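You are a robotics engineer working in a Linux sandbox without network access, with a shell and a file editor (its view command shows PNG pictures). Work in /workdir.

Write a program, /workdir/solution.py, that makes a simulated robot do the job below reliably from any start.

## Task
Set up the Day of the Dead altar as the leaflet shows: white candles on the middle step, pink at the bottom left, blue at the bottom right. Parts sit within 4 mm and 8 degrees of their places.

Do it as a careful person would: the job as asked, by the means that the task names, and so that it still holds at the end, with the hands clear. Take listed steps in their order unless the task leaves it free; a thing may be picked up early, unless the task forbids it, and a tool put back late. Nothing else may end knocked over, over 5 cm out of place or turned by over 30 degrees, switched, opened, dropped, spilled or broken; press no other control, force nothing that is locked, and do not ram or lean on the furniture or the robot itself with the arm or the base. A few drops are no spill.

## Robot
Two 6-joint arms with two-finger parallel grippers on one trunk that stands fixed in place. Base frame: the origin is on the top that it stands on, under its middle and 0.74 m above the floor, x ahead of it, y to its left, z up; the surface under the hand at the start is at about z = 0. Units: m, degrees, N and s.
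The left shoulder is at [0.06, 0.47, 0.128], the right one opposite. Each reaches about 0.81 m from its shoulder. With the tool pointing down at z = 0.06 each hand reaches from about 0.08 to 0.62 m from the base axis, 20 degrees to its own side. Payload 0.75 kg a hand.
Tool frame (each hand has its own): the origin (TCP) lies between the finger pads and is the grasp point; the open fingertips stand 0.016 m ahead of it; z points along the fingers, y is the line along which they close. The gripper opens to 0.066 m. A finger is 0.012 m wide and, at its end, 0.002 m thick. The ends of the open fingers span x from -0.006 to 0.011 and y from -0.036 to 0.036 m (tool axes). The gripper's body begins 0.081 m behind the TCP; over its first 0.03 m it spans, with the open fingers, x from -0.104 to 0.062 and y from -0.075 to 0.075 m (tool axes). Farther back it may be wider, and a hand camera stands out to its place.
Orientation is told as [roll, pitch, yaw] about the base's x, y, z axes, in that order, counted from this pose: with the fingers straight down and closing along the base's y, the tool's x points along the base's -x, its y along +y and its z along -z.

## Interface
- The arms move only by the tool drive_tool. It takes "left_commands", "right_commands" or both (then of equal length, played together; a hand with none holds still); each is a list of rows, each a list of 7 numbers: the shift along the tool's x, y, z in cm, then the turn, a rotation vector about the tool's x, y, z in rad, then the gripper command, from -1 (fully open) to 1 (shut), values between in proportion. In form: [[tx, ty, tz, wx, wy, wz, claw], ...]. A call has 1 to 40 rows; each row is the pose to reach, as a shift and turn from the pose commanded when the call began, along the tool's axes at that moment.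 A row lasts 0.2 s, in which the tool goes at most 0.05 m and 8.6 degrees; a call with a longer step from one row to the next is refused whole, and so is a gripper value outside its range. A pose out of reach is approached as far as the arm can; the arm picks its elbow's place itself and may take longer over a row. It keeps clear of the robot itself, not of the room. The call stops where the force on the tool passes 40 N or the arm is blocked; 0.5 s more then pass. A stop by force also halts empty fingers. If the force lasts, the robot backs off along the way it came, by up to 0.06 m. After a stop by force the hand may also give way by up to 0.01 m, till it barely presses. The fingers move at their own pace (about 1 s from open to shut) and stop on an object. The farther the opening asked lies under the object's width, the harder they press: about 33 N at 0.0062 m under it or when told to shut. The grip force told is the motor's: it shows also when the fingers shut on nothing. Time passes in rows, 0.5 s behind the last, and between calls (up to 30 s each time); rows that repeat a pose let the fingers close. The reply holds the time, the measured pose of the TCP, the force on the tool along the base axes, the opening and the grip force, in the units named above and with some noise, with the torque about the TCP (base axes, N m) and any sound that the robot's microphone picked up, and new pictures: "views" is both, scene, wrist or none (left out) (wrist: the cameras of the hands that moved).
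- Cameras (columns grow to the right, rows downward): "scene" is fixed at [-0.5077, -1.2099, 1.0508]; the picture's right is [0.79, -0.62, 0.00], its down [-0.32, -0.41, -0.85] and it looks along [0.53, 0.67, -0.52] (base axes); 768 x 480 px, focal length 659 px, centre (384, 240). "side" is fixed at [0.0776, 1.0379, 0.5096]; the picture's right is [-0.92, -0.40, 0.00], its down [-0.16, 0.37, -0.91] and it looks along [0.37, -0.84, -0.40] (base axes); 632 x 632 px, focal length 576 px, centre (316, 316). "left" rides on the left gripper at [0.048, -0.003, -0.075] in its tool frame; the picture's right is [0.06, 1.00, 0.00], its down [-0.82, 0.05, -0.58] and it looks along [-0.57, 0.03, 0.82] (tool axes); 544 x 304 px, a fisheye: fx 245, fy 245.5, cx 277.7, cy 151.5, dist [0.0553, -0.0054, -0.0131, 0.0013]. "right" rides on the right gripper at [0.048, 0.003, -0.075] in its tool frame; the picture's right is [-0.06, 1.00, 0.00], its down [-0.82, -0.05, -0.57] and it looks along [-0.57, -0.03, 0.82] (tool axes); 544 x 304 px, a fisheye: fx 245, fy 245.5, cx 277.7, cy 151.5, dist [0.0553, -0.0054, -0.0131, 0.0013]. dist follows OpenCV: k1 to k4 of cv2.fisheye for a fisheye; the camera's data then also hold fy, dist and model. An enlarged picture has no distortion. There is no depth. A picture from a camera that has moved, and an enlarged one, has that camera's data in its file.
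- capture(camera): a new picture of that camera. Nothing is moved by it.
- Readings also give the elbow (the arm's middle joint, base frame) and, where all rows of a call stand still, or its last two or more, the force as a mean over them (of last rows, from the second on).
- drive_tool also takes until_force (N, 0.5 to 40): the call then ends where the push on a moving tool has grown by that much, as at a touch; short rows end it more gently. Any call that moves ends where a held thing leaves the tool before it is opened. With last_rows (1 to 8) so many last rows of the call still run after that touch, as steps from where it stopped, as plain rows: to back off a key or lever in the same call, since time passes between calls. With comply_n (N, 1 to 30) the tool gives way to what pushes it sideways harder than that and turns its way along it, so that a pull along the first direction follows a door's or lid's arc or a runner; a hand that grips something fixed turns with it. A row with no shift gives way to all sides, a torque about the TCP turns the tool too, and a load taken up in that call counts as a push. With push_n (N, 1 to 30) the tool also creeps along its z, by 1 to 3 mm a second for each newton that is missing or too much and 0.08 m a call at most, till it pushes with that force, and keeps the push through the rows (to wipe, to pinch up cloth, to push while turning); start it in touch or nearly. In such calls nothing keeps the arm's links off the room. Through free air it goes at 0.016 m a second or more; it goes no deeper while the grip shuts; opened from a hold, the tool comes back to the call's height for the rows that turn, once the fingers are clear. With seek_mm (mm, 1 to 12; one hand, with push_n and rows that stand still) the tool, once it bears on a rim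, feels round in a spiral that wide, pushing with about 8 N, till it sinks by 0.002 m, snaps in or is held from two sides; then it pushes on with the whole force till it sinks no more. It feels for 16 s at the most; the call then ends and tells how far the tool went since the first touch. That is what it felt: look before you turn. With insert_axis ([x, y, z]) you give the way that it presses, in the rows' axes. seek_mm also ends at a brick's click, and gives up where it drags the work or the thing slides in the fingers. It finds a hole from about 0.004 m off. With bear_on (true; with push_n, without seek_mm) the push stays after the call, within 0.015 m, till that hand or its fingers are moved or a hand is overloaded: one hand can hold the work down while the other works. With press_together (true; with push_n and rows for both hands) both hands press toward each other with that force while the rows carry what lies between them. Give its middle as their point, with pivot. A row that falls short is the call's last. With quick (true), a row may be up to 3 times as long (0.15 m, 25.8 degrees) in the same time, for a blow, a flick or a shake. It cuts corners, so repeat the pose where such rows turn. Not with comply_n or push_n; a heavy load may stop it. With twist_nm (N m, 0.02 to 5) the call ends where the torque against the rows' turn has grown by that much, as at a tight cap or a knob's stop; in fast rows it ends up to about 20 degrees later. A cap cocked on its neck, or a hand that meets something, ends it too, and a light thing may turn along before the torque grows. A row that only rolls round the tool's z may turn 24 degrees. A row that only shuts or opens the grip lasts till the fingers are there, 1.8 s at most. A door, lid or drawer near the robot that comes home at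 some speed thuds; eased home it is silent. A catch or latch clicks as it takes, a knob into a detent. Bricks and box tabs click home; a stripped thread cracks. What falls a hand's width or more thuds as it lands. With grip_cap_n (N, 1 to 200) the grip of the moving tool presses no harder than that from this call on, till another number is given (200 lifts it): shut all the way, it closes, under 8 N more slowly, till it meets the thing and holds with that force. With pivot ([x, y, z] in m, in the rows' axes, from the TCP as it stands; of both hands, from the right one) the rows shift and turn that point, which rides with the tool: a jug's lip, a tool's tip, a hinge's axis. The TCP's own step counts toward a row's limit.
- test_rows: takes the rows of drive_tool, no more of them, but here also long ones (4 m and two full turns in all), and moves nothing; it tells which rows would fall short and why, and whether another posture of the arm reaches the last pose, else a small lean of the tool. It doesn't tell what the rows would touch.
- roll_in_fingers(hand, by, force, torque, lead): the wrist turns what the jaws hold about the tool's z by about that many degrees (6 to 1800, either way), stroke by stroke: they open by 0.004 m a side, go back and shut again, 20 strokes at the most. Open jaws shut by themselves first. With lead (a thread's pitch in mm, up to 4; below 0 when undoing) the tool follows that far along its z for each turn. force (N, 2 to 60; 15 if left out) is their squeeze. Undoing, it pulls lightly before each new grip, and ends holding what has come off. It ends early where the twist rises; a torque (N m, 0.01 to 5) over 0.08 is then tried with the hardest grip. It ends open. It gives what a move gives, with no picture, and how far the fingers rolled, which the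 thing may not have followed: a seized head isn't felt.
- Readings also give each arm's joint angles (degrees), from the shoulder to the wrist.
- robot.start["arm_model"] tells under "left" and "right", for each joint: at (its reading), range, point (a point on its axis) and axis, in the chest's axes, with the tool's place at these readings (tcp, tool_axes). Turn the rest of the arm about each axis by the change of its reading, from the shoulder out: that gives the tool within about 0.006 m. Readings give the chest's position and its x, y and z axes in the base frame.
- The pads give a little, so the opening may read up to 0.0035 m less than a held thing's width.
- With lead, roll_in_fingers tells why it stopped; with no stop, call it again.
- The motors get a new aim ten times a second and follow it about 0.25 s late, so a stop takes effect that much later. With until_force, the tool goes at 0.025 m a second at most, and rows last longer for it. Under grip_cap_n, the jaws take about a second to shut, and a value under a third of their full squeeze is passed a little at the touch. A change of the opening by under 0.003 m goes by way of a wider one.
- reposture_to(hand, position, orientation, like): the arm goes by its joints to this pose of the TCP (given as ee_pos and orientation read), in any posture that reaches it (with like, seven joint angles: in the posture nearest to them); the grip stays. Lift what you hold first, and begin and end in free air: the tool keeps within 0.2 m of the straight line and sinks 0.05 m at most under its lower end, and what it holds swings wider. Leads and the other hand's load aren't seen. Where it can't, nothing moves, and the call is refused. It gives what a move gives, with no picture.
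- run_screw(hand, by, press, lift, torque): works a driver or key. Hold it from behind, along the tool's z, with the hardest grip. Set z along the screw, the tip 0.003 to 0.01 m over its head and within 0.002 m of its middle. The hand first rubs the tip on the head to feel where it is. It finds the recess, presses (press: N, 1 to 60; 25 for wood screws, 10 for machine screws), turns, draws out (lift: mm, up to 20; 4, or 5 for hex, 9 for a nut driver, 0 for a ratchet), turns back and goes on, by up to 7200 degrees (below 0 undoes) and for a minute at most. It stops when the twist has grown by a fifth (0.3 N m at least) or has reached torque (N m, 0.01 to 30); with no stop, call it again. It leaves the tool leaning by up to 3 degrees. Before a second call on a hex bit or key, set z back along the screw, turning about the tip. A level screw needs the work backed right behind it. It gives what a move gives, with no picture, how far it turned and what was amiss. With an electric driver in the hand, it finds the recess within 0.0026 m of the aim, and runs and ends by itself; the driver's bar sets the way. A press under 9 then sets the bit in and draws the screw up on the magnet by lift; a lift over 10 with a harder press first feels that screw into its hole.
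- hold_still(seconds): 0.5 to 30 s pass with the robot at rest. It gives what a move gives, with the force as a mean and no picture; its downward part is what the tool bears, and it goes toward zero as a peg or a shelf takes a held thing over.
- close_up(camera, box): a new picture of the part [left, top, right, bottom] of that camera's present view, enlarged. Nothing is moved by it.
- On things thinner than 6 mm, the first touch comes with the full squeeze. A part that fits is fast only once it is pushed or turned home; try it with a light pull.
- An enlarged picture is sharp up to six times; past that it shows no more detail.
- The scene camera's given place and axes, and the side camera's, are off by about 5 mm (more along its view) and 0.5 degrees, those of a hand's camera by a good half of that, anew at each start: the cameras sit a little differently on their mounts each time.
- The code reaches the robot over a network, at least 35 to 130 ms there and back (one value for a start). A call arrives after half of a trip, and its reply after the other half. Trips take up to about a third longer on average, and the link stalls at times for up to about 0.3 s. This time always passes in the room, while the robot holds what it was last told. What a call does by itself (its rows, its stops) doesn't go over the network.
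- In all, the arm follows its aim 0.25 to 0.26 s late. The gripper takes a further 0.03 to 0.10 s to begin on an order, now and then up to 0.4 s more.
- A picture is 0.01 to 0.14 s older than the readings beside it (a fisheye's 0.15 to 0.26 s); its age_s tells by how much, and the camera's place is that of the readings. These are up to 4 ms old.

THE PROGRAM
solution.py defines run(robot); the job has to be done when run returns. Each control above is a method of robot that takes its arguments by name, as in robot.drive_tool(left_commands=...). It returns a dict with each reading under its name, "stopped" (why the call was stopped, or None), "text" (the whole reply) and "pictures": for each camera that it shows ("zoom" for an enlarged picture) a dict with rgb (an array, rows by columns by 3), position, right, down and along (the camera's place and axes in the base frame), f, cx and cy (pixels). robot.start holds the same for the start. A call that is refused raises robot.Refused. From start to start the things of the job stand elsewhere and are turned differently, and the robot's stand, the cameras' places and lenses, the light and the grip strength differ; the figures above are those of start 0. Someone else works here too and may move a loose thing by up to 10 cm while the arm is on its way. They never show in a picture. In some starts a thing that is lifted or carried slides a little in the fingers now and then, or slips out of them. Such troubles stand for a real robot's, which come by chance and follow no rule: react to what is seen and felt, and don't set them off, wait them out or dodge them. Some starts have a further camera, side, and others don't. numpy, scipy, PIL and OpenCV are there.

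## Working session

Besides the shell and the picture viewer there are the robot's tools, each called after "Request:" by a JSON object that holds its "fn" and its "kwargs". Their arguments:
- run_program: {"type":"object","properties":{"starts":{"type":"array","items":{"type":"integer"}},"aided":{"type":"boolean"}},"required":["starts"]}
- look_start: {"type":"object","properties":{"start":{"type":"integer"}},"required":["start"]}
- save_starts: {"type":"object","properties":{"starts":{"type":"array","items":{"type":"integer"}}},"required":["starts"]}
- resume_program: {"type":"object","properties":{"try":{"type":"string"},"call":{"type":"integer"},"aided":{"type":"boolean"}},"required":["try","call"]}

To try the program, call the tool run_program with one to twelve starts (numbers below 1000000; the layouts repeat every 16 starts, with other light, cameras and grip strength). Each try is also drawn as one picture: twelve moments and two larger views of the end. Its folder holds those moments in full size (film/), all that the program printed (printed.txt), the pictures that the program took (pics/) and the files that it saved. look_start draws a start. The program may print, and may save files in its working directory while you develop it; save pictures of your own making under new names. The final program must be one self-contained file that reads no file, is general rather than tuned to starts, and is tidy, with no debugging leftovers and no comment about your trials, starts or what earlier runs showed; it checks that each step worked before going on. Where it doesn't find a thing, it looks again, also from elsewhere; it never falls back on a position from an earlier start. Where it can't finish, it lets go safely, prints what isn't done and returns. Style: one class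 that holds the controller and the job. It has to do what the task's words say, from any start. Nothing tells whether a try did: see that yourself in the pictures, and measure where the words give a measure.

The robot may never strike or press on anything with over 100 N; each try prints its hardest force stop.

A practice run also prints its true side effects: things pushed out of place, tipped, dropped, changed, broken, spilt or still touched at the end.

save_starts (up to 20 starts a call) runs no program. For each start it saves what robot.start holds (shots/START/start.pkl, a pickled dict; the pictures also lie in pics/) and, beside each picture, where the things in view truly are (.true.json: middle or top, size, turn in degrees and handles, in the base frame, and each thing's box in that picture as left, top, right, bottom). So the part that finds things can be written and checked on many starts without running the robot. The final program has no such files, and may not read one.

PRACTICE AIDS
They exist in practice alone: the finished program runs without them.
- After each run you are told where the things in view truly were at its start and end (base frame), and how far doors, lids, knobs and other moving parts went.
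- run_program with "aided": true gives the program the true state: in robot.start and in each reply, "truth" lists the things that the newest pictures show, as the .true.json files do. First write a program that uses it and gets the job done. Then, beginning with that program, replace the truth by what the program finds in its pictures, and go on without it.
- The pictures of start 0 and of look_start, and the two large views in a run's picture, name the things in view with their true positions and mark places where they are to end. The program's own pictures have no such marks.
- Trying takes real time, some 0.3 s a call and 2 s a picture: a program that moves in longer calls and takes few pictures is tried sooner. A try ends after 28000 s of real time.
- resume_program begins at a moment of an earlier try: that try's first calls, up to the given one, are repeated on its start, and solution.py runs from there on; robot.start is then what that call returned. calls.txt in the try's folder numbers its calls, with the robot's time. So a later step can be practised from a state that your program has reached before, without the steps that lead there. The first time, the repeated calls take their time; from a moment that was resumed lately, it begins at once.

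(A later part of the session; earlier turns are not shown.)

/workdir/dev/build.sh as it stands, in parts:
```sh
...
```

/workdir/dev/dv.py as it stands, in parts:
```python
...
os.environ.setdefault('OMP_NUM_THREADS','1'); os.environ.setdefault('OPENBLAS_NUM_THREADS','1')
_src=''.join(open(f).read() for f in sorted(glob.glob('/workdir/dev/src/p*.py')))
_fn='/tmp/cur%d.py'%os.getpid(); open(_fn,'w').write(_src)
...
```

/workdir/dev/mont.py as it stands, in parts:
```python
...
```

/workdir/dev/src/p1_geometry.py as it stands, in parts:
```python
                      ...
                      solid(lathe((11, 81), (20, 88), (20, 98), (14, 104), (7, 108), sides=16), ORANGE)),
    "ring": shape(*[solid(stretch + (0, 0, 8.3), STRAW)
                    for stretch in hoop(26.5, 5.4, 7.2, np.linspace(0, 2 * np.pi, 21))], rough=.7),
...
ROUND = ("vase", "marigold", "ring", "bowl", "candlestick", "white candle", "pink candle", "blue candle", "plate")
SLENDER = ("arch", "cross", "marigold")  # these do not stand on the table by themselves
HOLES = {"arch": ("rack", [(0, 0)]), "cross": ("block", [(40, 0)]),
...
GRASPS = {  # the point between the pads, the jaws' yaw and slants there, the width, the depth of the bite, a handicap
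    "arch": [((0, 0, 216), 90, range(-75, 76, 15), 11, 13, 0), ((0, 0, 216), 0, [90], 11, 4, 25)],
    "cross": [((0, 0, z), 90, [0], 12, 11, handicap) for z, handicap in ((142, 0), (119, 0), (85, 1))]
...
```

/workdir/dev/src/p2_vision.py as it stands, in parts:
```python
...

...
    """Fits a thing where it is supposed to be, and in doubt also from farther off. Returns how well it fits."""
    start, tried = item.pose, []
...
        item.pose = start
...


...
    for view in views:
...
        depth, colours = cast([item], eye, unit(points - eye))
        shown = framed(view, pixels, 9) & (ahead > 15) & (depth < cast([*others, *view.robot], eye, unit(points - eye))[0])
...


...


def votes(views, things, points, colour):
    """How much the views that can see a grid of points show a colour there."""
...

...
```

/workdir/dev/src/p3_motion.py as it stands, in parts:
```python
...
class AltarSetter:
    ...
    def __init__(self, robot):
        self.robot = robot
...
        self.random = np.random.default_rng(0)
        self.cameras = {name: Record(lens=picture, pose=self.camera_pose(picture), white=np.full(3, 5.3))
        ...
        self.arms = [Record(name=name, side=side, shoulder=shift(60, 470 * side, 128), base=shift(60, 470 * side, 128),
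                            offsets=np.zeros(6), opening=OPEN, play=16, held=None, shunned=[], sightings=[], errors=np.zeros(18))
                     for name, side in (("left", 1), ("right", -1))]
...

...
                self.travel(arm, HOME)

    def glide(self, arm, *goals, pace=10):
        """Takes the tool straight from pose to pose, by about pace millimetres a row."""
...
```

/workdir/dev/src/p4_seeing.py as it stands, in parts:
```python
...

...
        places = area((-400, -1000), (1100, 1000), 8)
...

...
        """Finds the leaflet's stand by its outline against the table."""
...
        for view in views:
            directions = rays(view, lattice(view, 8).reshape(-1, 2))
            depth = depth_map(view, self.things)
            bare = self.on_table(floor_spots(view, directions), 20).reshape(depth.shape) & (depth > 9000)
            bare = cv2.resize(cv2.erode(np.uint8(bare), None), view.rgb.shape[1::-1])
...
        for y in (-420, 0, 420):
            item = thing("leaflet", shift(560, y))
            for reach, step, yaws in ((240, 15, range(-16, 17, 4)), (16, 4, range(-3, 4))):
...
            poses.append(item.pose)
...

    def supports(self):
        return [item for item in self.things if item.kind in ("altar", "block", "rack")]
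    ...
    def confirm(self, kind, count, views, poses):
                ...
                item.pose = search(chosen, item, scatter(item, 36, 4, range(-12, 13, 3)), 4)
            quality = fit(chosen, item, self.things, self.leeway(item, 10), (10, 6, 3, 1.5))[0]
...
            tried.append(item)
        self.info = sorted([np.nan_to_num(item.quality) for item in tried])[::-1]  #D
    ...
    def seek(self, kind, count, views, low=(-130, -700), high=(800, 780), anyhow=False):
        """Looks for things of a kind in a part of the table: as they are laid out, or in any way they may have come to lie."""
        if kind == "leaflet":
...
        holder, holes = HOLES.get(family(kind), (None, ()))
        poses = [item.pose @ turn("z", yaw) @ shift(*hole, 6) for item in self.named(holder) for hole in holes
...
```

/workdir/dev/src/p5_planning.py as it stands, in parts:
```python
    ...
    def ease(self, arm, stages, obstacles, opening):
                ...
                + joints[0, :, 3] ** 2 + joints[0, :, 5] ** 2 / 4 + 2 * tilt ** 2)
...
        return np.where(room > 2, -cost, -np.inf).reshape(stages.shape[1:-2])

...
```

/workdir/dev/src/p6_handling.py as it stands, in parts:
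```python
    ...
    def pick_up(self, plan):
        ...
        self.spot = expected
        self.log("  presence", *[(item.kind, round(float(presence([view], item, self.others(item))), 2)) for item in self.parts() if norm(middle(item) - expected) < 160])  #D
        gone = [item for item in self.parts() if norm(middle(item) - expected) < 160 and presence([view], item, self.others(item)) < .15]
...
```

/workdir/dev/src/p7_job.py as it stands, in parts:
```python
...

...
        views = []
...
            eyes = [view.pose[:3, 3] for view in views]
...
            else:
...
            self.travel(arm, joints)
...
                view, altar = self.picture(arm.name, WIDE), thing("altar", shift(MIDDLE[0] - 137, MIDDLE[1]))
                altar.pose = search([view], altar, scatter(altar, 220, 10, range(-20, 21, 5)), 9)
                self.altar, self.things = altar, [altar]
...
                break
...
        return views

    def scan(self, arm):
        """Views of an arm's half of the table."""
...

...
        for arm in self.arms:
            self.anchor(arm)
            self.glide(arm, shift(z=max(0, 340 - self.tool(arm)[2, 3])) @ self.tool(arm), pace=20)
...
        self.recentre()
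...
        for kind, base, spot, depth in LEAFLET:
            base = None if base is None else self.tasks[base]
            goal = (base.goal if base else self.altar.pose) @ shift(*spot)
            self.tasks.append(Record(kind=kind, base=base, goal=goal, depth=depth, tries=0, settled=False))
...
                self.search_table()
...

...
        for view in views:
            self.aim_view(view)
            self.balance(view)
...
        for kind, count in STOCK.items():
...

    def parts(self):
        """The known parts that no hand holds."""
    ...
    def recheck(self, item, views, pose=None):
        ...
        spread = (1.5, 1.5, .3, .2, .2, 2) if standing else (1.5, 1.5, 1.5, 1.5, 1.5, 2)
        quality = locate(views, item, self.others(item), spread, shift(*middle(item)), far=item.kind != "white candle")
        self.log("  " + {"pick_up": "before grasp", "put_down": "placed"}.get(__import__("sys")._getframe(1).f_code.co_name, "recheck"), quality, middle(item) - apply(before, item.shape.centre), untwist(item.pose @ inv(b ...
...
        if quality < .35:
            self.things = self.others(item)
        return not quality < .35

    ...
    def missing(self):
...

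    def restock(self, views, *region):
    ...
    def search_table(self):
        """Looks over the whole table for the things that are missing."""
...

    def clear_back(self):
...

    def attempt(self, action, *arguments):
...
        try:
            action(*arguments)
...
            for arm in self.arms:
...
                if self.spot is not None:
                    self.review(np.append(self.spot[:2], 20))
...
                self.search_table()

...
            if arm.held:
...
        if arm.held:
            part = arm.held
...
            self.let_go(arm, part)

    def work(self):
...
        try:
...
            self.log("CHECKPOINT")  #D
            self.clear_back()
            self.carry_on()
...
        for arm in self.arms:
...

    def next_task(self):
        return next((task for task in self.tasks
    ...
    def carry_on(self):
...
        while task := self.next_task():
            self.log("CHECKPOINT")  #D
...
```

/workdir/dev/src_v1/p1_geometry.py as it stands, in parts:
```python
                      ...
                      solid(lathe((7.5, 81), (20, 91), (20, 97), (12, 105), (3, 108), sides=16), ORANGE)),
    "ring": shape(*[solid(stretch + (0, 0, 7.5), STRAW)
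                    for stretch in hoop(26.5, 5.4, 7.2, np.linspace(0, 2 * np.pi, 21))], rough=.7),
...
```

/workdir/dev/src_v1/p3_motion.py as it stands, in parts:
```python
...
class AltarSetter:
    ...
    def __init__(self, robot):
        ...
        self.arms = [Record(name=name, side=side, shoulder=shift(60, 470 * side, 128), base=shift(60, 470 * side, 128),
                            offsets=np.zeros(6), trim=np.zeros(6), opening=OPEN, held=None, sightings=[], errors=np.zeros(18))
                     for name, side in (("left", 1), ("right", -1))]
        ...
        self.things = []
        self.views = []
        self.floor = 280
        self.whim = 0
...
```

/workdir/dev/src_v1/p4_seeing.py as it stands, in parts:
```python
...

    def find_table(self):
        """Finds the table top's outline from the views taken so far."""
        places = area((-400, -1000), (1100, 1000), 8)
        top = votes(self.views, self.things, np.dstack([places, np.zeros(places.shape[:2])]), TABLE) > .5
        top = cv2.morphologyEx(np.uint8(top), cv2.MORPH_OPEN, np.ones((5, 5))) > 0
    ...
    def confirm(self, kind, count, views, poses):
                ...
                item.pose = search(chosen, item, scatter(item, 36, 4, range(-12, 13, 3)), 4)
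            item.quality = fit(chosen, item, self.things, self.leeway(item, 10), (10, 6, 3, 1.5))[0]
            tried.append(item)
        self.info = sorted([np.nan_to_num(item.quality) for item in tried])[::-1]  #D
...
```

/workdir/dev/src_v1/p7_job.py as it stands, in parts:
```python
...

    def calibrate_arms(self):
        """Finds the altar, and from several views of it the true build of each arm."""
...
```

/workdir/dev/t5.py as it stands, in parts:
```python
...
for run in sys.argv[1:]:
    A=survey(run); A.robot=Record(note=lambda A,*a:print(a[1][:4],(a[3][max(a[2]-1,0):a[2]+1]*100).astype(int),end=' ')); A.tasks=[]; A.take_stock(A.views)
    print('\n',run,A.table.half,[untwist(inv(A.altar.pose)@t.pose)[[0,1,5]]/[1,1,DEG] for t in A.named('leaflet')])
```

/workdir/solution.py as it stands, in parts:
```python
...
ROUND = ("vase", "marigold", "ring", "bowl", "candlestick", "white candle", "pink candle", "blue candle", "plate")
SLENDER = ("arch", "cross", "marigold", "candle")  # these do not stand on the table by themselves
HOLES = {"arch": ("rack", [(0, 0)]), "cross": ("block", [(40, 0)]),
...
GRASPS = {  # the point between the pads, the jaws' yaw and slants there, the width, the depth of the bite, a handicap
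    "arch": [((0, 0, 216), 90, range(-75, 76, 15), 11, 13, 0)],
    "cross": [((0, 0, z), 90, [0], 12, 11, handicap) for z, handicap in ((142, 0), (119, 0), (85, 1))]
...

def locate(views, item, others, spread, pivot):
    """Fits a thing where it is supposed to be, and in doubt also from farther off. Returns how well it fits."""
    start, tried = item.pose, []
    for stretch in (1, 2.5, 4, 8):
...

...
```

```bash
cd /workdir/dev; cat > /tmp/e.py <<'E'
import sys; sys.path.insert(0,'/workdir/dev')
from ed import *
put('''
def presence(views, item, others):
    """The share of a thing's body at which the views show its colour; not a number if it is out of sight."""
    points, hits = apply(item.pose, item.shape.skin[::len(item.shape.skin) // 150 + 1]), []
    for view in views:
        (pixels, ahead), eye = project(view, points), view.pose[:3, 3]
        depth, colours = cast([item], eye, unit(points - eye))
        shown = framed(view, pixels, 9) & (ahead > 15) & (depth < cast([*others, *view.robot], eye, unit(points - eye))[0])
        hits += list(share(view, sample(view.rgb, pixels[None])[0], colours)[shown] > .35)
    return np.mean(hits) if len(hits) > len(points) / 2 else np.nan


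def credit(views, item, others, quality):
    """How far the views bear a thing out: the quality of its fit, weighed by its colour."""
    return quality + np.nan_to_num(presence(views, item, others) - .8)
''')
sub("presence(view, item, self","presence([view], item, self",2)
sub('''            item.quality = fit(chosen, item, self.things, self.leeway(item, 10), (10, 6, 3, 1.5))[0]
''','''            quality = fit(chosen, item, self.things, self.leeway(item, 10), (10, 6, 3, 1.5))[0]
            item.quality = credit(chosen, item, self.things, quality)
''')
sub('''        if quality < .35:
            self.things = self.others(item)
''','''        quality = credit(views, item, self.others(item), quality)
        self.log("   credit", quality, item.kind)  #D
        if quality < .35:
            self.things = self.others(item)
''')
sub("    for stretch in (1, 2.5, 4, 8):","    for stretch in (1, 2.5, 4, 8)[:4 if far else 2]:")
sub("def locate(views, item, others, spread, pivot):","def locate(views, item, others, spread, pivot, far=True):")
sub("spread, shift(*middle(item)))\n","spread, shift(*middle(item)), far=item.kind != \"white candle\")\n")
sub('("arch", "cross", "marigold", "candle")','("arch", "cross", "marigold")')
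sub("stretch + (0, 0, 7.5)","stretch + (0, 0, 8.3)")
sub('''range(-75, 76, 15), 11, 13, 0)],''','''range(-75, 76, 15), 11, 13, 0), ((0, 0, 216), 0, [90], 11, 4, 25)],''')
sub("held=None, sightings=[],","held=None, shunned=[], sightings=[],")
sub('''        return np.where(room > 2, -cost''','''        for tool in arm.shunned:
            change = (stages[0] - tool).reshape(-1, 4, 4)
            cost += 8 * np.exp(-3 * (change[:, :3, :3] ** 2).sum((1, 2))) * (norm(change[:, :3, 3], axis=1) < 110)
        return np.where(room > 2, -cost''')
sub('''        holder, holes = HOLES''','''        if kind == "leaflet":
            return self.find_leaflet(views)
        holder, holes = HOLES''')
put('''
    def find_leaflet(self, views):
        """Finds the leaflet's stand by its outline against the table."""
        masked, poses = [], []
        for view in views:
            directions = rays(view, lattice(view, 8).reshape(-1, 2))
            depth = depth_map(view, self.things)
            bare = self.on_table(floor_spots(view, directions), 20).reshape(depth.shape) & (depth > 9000)
            bare = cv2.resize(cv2.erode(np.uint8(bare), None), view.rgb.shape[1::-1])
            masked.append(Record(**{**vars(view), "rgb": view.rgb * bare[..., None]}))
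        for y in (-420, 0, 420):
            item = thing("leaflet", shift(560, y))
            for reach, step, yaws in ((240, 15, range(-16, 17, 4)), (16, 4, range(-3, 4))):
                item.pose = search(self.best_views(masked, item, 7), item, scatter(item, reach, step, yaws), step)
            poses.append(item.pose)
        return self.confirm("leaflet", 1, views, poses)
''')
put('''
    def study_altar(self, arm):
        """Finds the altar, and from several views of it the true build of an arm. Returns the views."""
        views = []
        for slope in (0, 20, 45, 30, 45, 10, 30, 20, 45):
            eyes = [view.pose[:3, 3] for view in views]
            if arm.sightings:
                joints = self.vantage(arm, middle(self.altar)[None] + 20 * UP, (370, 420), slope, eyes)
            else:
                joints = self.vantage(arm, np.array([[*MIDDLE, 0.]]), (410, 460, 520), slope / 2, eyes)
            self.travel(arm, joints)
            if not any(each.sightings for each in self.arms):
                self.altar, self.things = None, []
                view, altar = self.picture(arm.name, WIDE), thing("altar", shift(MIDDLE[0] - 137, MIDDLE[1]))
                altar.pose = search([view], altar, scatter(altar, 220, 10, range(-20, 21, 5)), 9)
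                self.altar, self.things = altar, [altar]
            views.append(self.look(arm, NEAR if arm.sightings else WIDE, rough=True))
            if len(arm.sightings) > 4:
                break
        if len(arm.sightings) < 3:
            raise LookupError("the altar is not found")
        return views
''','calibrate_arms')
put('''
    def survey(self):
        """Raises the hands, finds the altar and the things on the table, and lists the leaflet's steps."""
        for arm in self.arms:
            self.anchor(arm)
            self.glide(arm, shift(z=max(0, 340 - self.tool(arm)[2, 3])) @ self.tool(arm), pace=20)
        self.go_home()
        views = [view for arm in self.arms for view in self.study_altar(arm) + self.scan(arm)]
        self.recentre()
        self.take_stock(views)
        for kind, base, spot, depth in LEAFLET:
            base = None if base is None else self.tasks[base]
            goal = (base.goal if base else self.altar.pose) @ shift(*spot)
            self.tasks.append(Record(kind=kind, base=base, goal=goal, depth=depth, tries=0, settled=False))
        for self.whim in (2, 3):
            if self.missing():
                self.search_table()
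        self.floor = self.whim = 0

    def take_stock(self, views):
        for view in views:
            self.aim_view(view)
            self.balance(view)
        self.find_table(views)
        for kind, count in STOCK.items():
            self.seek(kind, count, views)
''','take_stock')
sub('''    def find_table(self):
        """Finds the table top's outline from the views taken so far."""''','''    def find_table(self, views):
        """Finds the table top's outline."""''')
sub("votes(self.views,","votes(views,"); sub("        self.views = []\n","")
sub('''        return {kind: count - len(self.named(kind)) for kind, count in STOCK.items()
                if kind != "leaflet" and len(self.named(kind)) < count}''','''        return {kind: count - len(self.named(kind)) for kind, count in STOCK.items() if len(self.named(kind)) < count}''')
sub('''    def glide(self''','''    def go_home(self):
        """Takes the empty hands up and out of the way."""
        for arm in sorted(self.arms, key=lambda arm: -self.tool(arm)[2, 3]):
            if not arm.held and effort(self.joints(arm) - HOME) > 30:
                self.travel(arm, HOME)

    def glide(self''')
sub('''        for arm in free:
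            arm.opening = OPEN
            self.travel(arm, HOME)
''','''        self.go_home()
''')
put('''
    def attempt(self, action, *arguments):
        """Does an action; if that goes wrong, looks at the place where it did, and for whatever got lost."""
        self.spot, known = None, len(self.things)
        try:
            action(*arguments)
        except self.troubles as trouble:
            print("Setback:", trouble)
            self.log("TROUBLE", repr(trouble), __import__("traceback").format_exc() if type(trouble) not in (RuntimeError, LookupError) else "")  #D
            for arm in self.arms:
                arm.shunned.append(self.tool(arm))
            with suppress(*self.troubles):
                self.go_home()
                if self.spot is not None:
                    self.review(np.append(self.spot[:2], 20))
        if len(self.things) < known:
            with suppress(*self.troubles):
                self.search_table()
''')
put('''
    def lay_down(self, arm):
        """Frees a hand of what it holds: on a free place of the table, or else on whatever is under it."""
        for self.whim in range(3):
            if arm.held:
                self.attempt(self.set_aside, arm)
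        if arm.held:
            part = arm.held
            corners = apply(part.pose, part.shape.corners)
            gap = (corners[:, 2] - ground(self.others(part), corners[:, :2])).min()
            self.glide(arm, shift(z=-gap) @ self.tool(arm), pace=5)
            self.let_go(arm, part)

    def work(self):
        """Does the whole job, leaves the hands empty and clear, and tells what is not done."""
        try:
            self.survey()
            self.log("CHECKPOINT")  #D
            self.clear_back()
            self.carry_on()
        except self.troubles as trouble:
            print("Stopped:", trouble)
            self.log("CRASH", __import__("traceback").format_exc())  #D
        for arm in self.arms:
            with suppress(*self.troubles):
                self.lay_down(arm)
                self.go_home()
        undone = [task.kind for task in self.tasks if not self.done(task)] if self.tasks else ["all steps"]
        print("Not done: " + ", ".join(undone) if undone else "The altar is set up.")
''','work')
sub('''        if not self.tasks[0].tries:
            self.clear_back()
''','''        """Works through the leaflet's steps, and looks the whole altar over at the end."""
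''')
sub('''        self.robot = robot
''','''        self.robot = robot
        self.troubles = RuntimeError, LookupError, ValueError, robot.Refused
''')
sub('''        views = [view for arm in self.arms if not arm.held for view in self.scan(arm)]
        self.restock(views)
''','''        self.log("SEARCH", self.missing())  #D
        self.go_home()
        self.restock([view for arm in self.arms if not arm.held for view in self.scan(arm)])
''')
E
python /tmp/e.py; sed -i 's/A.take_stock()/A.take_stock(A.views)/' t5.py; sed -i 's/A.robot=Record(); A.found/A.robot=Record(); A.views=[]; A.found/; s/AltarSetter(Record(start=/AltarSetter(Record(Refused=KeyError,start=/' dv.py; sed -i 's/def loc(views,item,others,spread,pivot):/def loc(views,item,others,spread,pivot,far=1):/' dry.py; python t5.py 014_17 014_24 014_23 014_27 & timeout 200 python dry.py 24 | cut -c1-140 | tail -22; wait; python -c "
from dv import *
for k in GRASPS: k='pink candle' if k=='candle' else k; print(k,np.degrees(np.arccos(rests(k)[:,2,2])).round())"
```

```text
===== 24
rack [87 60] arch [62 61] bloc [77  3] leaf [96  0] cros [ 78 -78] pink [ 83 -80] blue [70  0] whit [77  0] plat [111  15] bowl [76 -4] vase [ 77 -25] ring [72] mari [80 12] tama [ 87 -34] cand [66 41] 
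 014_17 [660. 424.] [array([343.38, 378.83,  -5.76])]
rack [94 43] arch [61 61] bloc [72 14] leaf [107   2] cros [ 62 -80] pink [ 79 -80] blue [66  0] whit [63  0] plat [116  10] bowl [81 -2] vase [55  7] ring [74] mari [71  4] tama [90  7] cand [57 48] 
 014_24 [656. 424.] [array([333.22, 358.67,  -1.81])]
rack [71 42] arch [50 49] bloc [81  0] leaf [101  47] cros [ 74 -80] pink [ 46 -73] blue [61  0] whit [88  0] plat [116  14] bowl [ 72 -11] vase [ 70 -46] ring [79] mari [79  7] tama [ 93 -12] cand [69 14] 
 014_23 [656. 428.] [array([351.18, 380.98,  -0.44])]
rack [67 36] arch [61 55] bloc [81  8] leaf [100  21] cros [ 84 -77] pink [ 81 -80] blue [69  0] whit [72  0] plat [116   9] bowl [ 74 -21] vase [80] ring [73] mari [75  2] tama [88] cand [68 29] 
 014_27 [656. 424.] [array([351.7 , 317.84,   1.36])]
arch [89.]
cross [90.]
vase [  0. 102. 180.]
marigold [80.]
ring [0.]
bowl [  0. 180.]
candlestick [  0.  98. 180.]
pink candle [ 0. 90.]
plate [  0. 180.]
tamal [ 0. 90.]Traceback (most recent call last):
  File "/workdir/dev/dry.py", line 38, in <module>
    print('=====',s); setup(int(s)).carry_on()
                      ~~~~~^^^^^^^^
  File "/workdir/dev/dry.py", line 5, in setup
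    A=world(s); A.floor=0; A.views=[]; A.rows=0; A.pics=0
  File "/workdir/dev/dv.py", line 34, in world
    A=cal(s); A.find_table(); A.things+=[thing(k,p) for k,p in pickle.load(open(f'/tmp/things{s}.pkl','rb'))[1:]]
              ~~~~~~~~~~~~^^
TypeError: AltarSetter.find_table() missing 1 required positional argument: 'views'
```

```bash
cd /workdir/dev; cat > /tmp/e.py <<'E'
import sys; sys.path.insert(0,'/workdir/dev')
from ed import *
sub("return quality + np.nan_to_num(presence(views, item, others) - .8)","return quality - 1.5 * np.fmax(.5 - presence(views, item, others), 0)")
sub("the quality of its fit, weighed by its colour.","the quality of its fit, less something if its colour is lacking.")
sub("        if quality < .35:\n","        if quality < .3:\n"); sub("return not quality < .35","return not quality < .3")
E
python /tmp/e.py; sed -i 's/A.find_table()/A.find_table(A.views)/' dv.py t4.py; sed -i 's/setup(int(s)).carry_on()/A=setup(int(s)); A.clear_back(); A.carry_on()/' dry.py; python t5.py 014_17 014_24 014_23 014_27 & timeout 200 python dry.py 24 | cut -c1-140 | tail -23; wait; sh build.sh
```

```text
  10    40 move cross right -21.5 [ 327. -227.   83.] by the other hand
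  11    87 deliver cross left [314. 120.  58.]
  12   120 move vase left -16.5 [194. 600.  30.] to [307. 190.  91.] tilt 40.0 open 60
  14   175 move vase left -18.6 [140. 348.  30.] to [306.  50.  91.] tilt 30.0 open 45
  17   216 move marigold left -29.7 [489.  35.  17.] to [307. 190. 103.] tilt 80.0 open 25
  18   270 move marigold right -18.1 [ 451. -204.   13.] to [306.  50. 103.] tilt 70.0 open 25
  20   320 move ring left -23.1 [262. 411.   9.] to [229. 120.  59.] tilt 10.0 open 28
  21   360 move bowl right -14.3 [ 108. -258.   22.] to [229. 120.  67.] tilt 21.1 open 22
  23   409 move candlestick left -13.2 [275. 619.  23.] to [230. 215.  59.] tilt 10.0 open 46
  25   451 move candlestick left -14.3 [213. 492.  23.] to [229.  25.  59.] tilt 20.0 open 46
  26   498 move candlestick left -13.7 [413. 176.  23.] to [135. 256.  27.] tilt 20.0 open 46
  27   503    route left 41 4 [30. 27.]
  28   524    route left 61 4 [23. 21.]
  28   545 move candlestick left -15.3 [-47. 315.  23.] to [133. -14.  27.] tilt 20.0 open 46
  30   581 move white candle left -14.1 [ 254. -150.   53.] to [230. 215.  81.] tilt 30.0 open 34
  31   624 move white candle right -12.9 [ 252. -250.   54.] to [229.  25.  81.] tilt 10.0 open 34
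  32   663 move pink candle right -19.8 [ 251. -300.   53.] to [135. 256.  49.] tilt 50.0 open 34
  34   710 move blue candle right -12.8 [ 253. -200.   53.] to [133. -14.  49.] tilt 10.0 open 34
  38   746 move plate right -17.1 [  88. -131.   11.] to [ 120. -280.    0.] tilt 40.0 open 20
  39   795 move plate left -26.0 [ 120. -280.   11.] to [134. 121.  27.] tilt 40.0 open 12
  40   816    route left 31 4 [22. 20.]
  40   835 move tamal left -19.4 [301. 497.  13.] to [134. 121.  37.] tilt 0.0 open 66
  42   910 UNDONE []
rack [87 68] arch [64 63] bloc [81 31] leaf [85 27] cros [ 85 -72] pink [ 93 -75] blue [96  0] whit [85  0] plat [93 12] bowl [83 13] vase [81  1] ring [72] mari [82 42] tama [ 86 -15] cand [70 40] 
 014_17 [660. 424.] [array([343.38, 378.83,  -5.76])]
rack [89 60] arch [65 65] bloc [79 38] leaf [97 31] cros [ 73 -75] pink [ 95 -75] blue [91  0] whit [83  0] plat [97 16] bowl [89 25] vase [69 30] ring [75] mari [78 30] tama [87 35] cand [72 36] 
 014_24 [656. 424.] [array([333.22, 358.67,  -1.81])]
rack [80 57] arch [57 57] bloc [88 25] leaf [90 48] cros [ 89 -75] pink [ 75 -66] blue [87  0] whit [86  0] plat [98 12] bowl [82 10] vase [ 81 -25] ring [79] mari [83 35] tama [90 13] cand [70 36] 
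 014_23 [656. 428.] [array([351.18, 380.98,  -0.44])]
rack [76 54] arch [61 60] bloc [87 36] leaf [90 40] cros [ 89 -71] pink [ 93 -75] blue [91  0] whit [78  0] plat [98 10] bowl [85  8] vase [88] ring [76] mari [83 29] tama [89] cand [78 28] 
 014_27 [656. 424.] [array([351.7 , 317.84,   1.36])]
```

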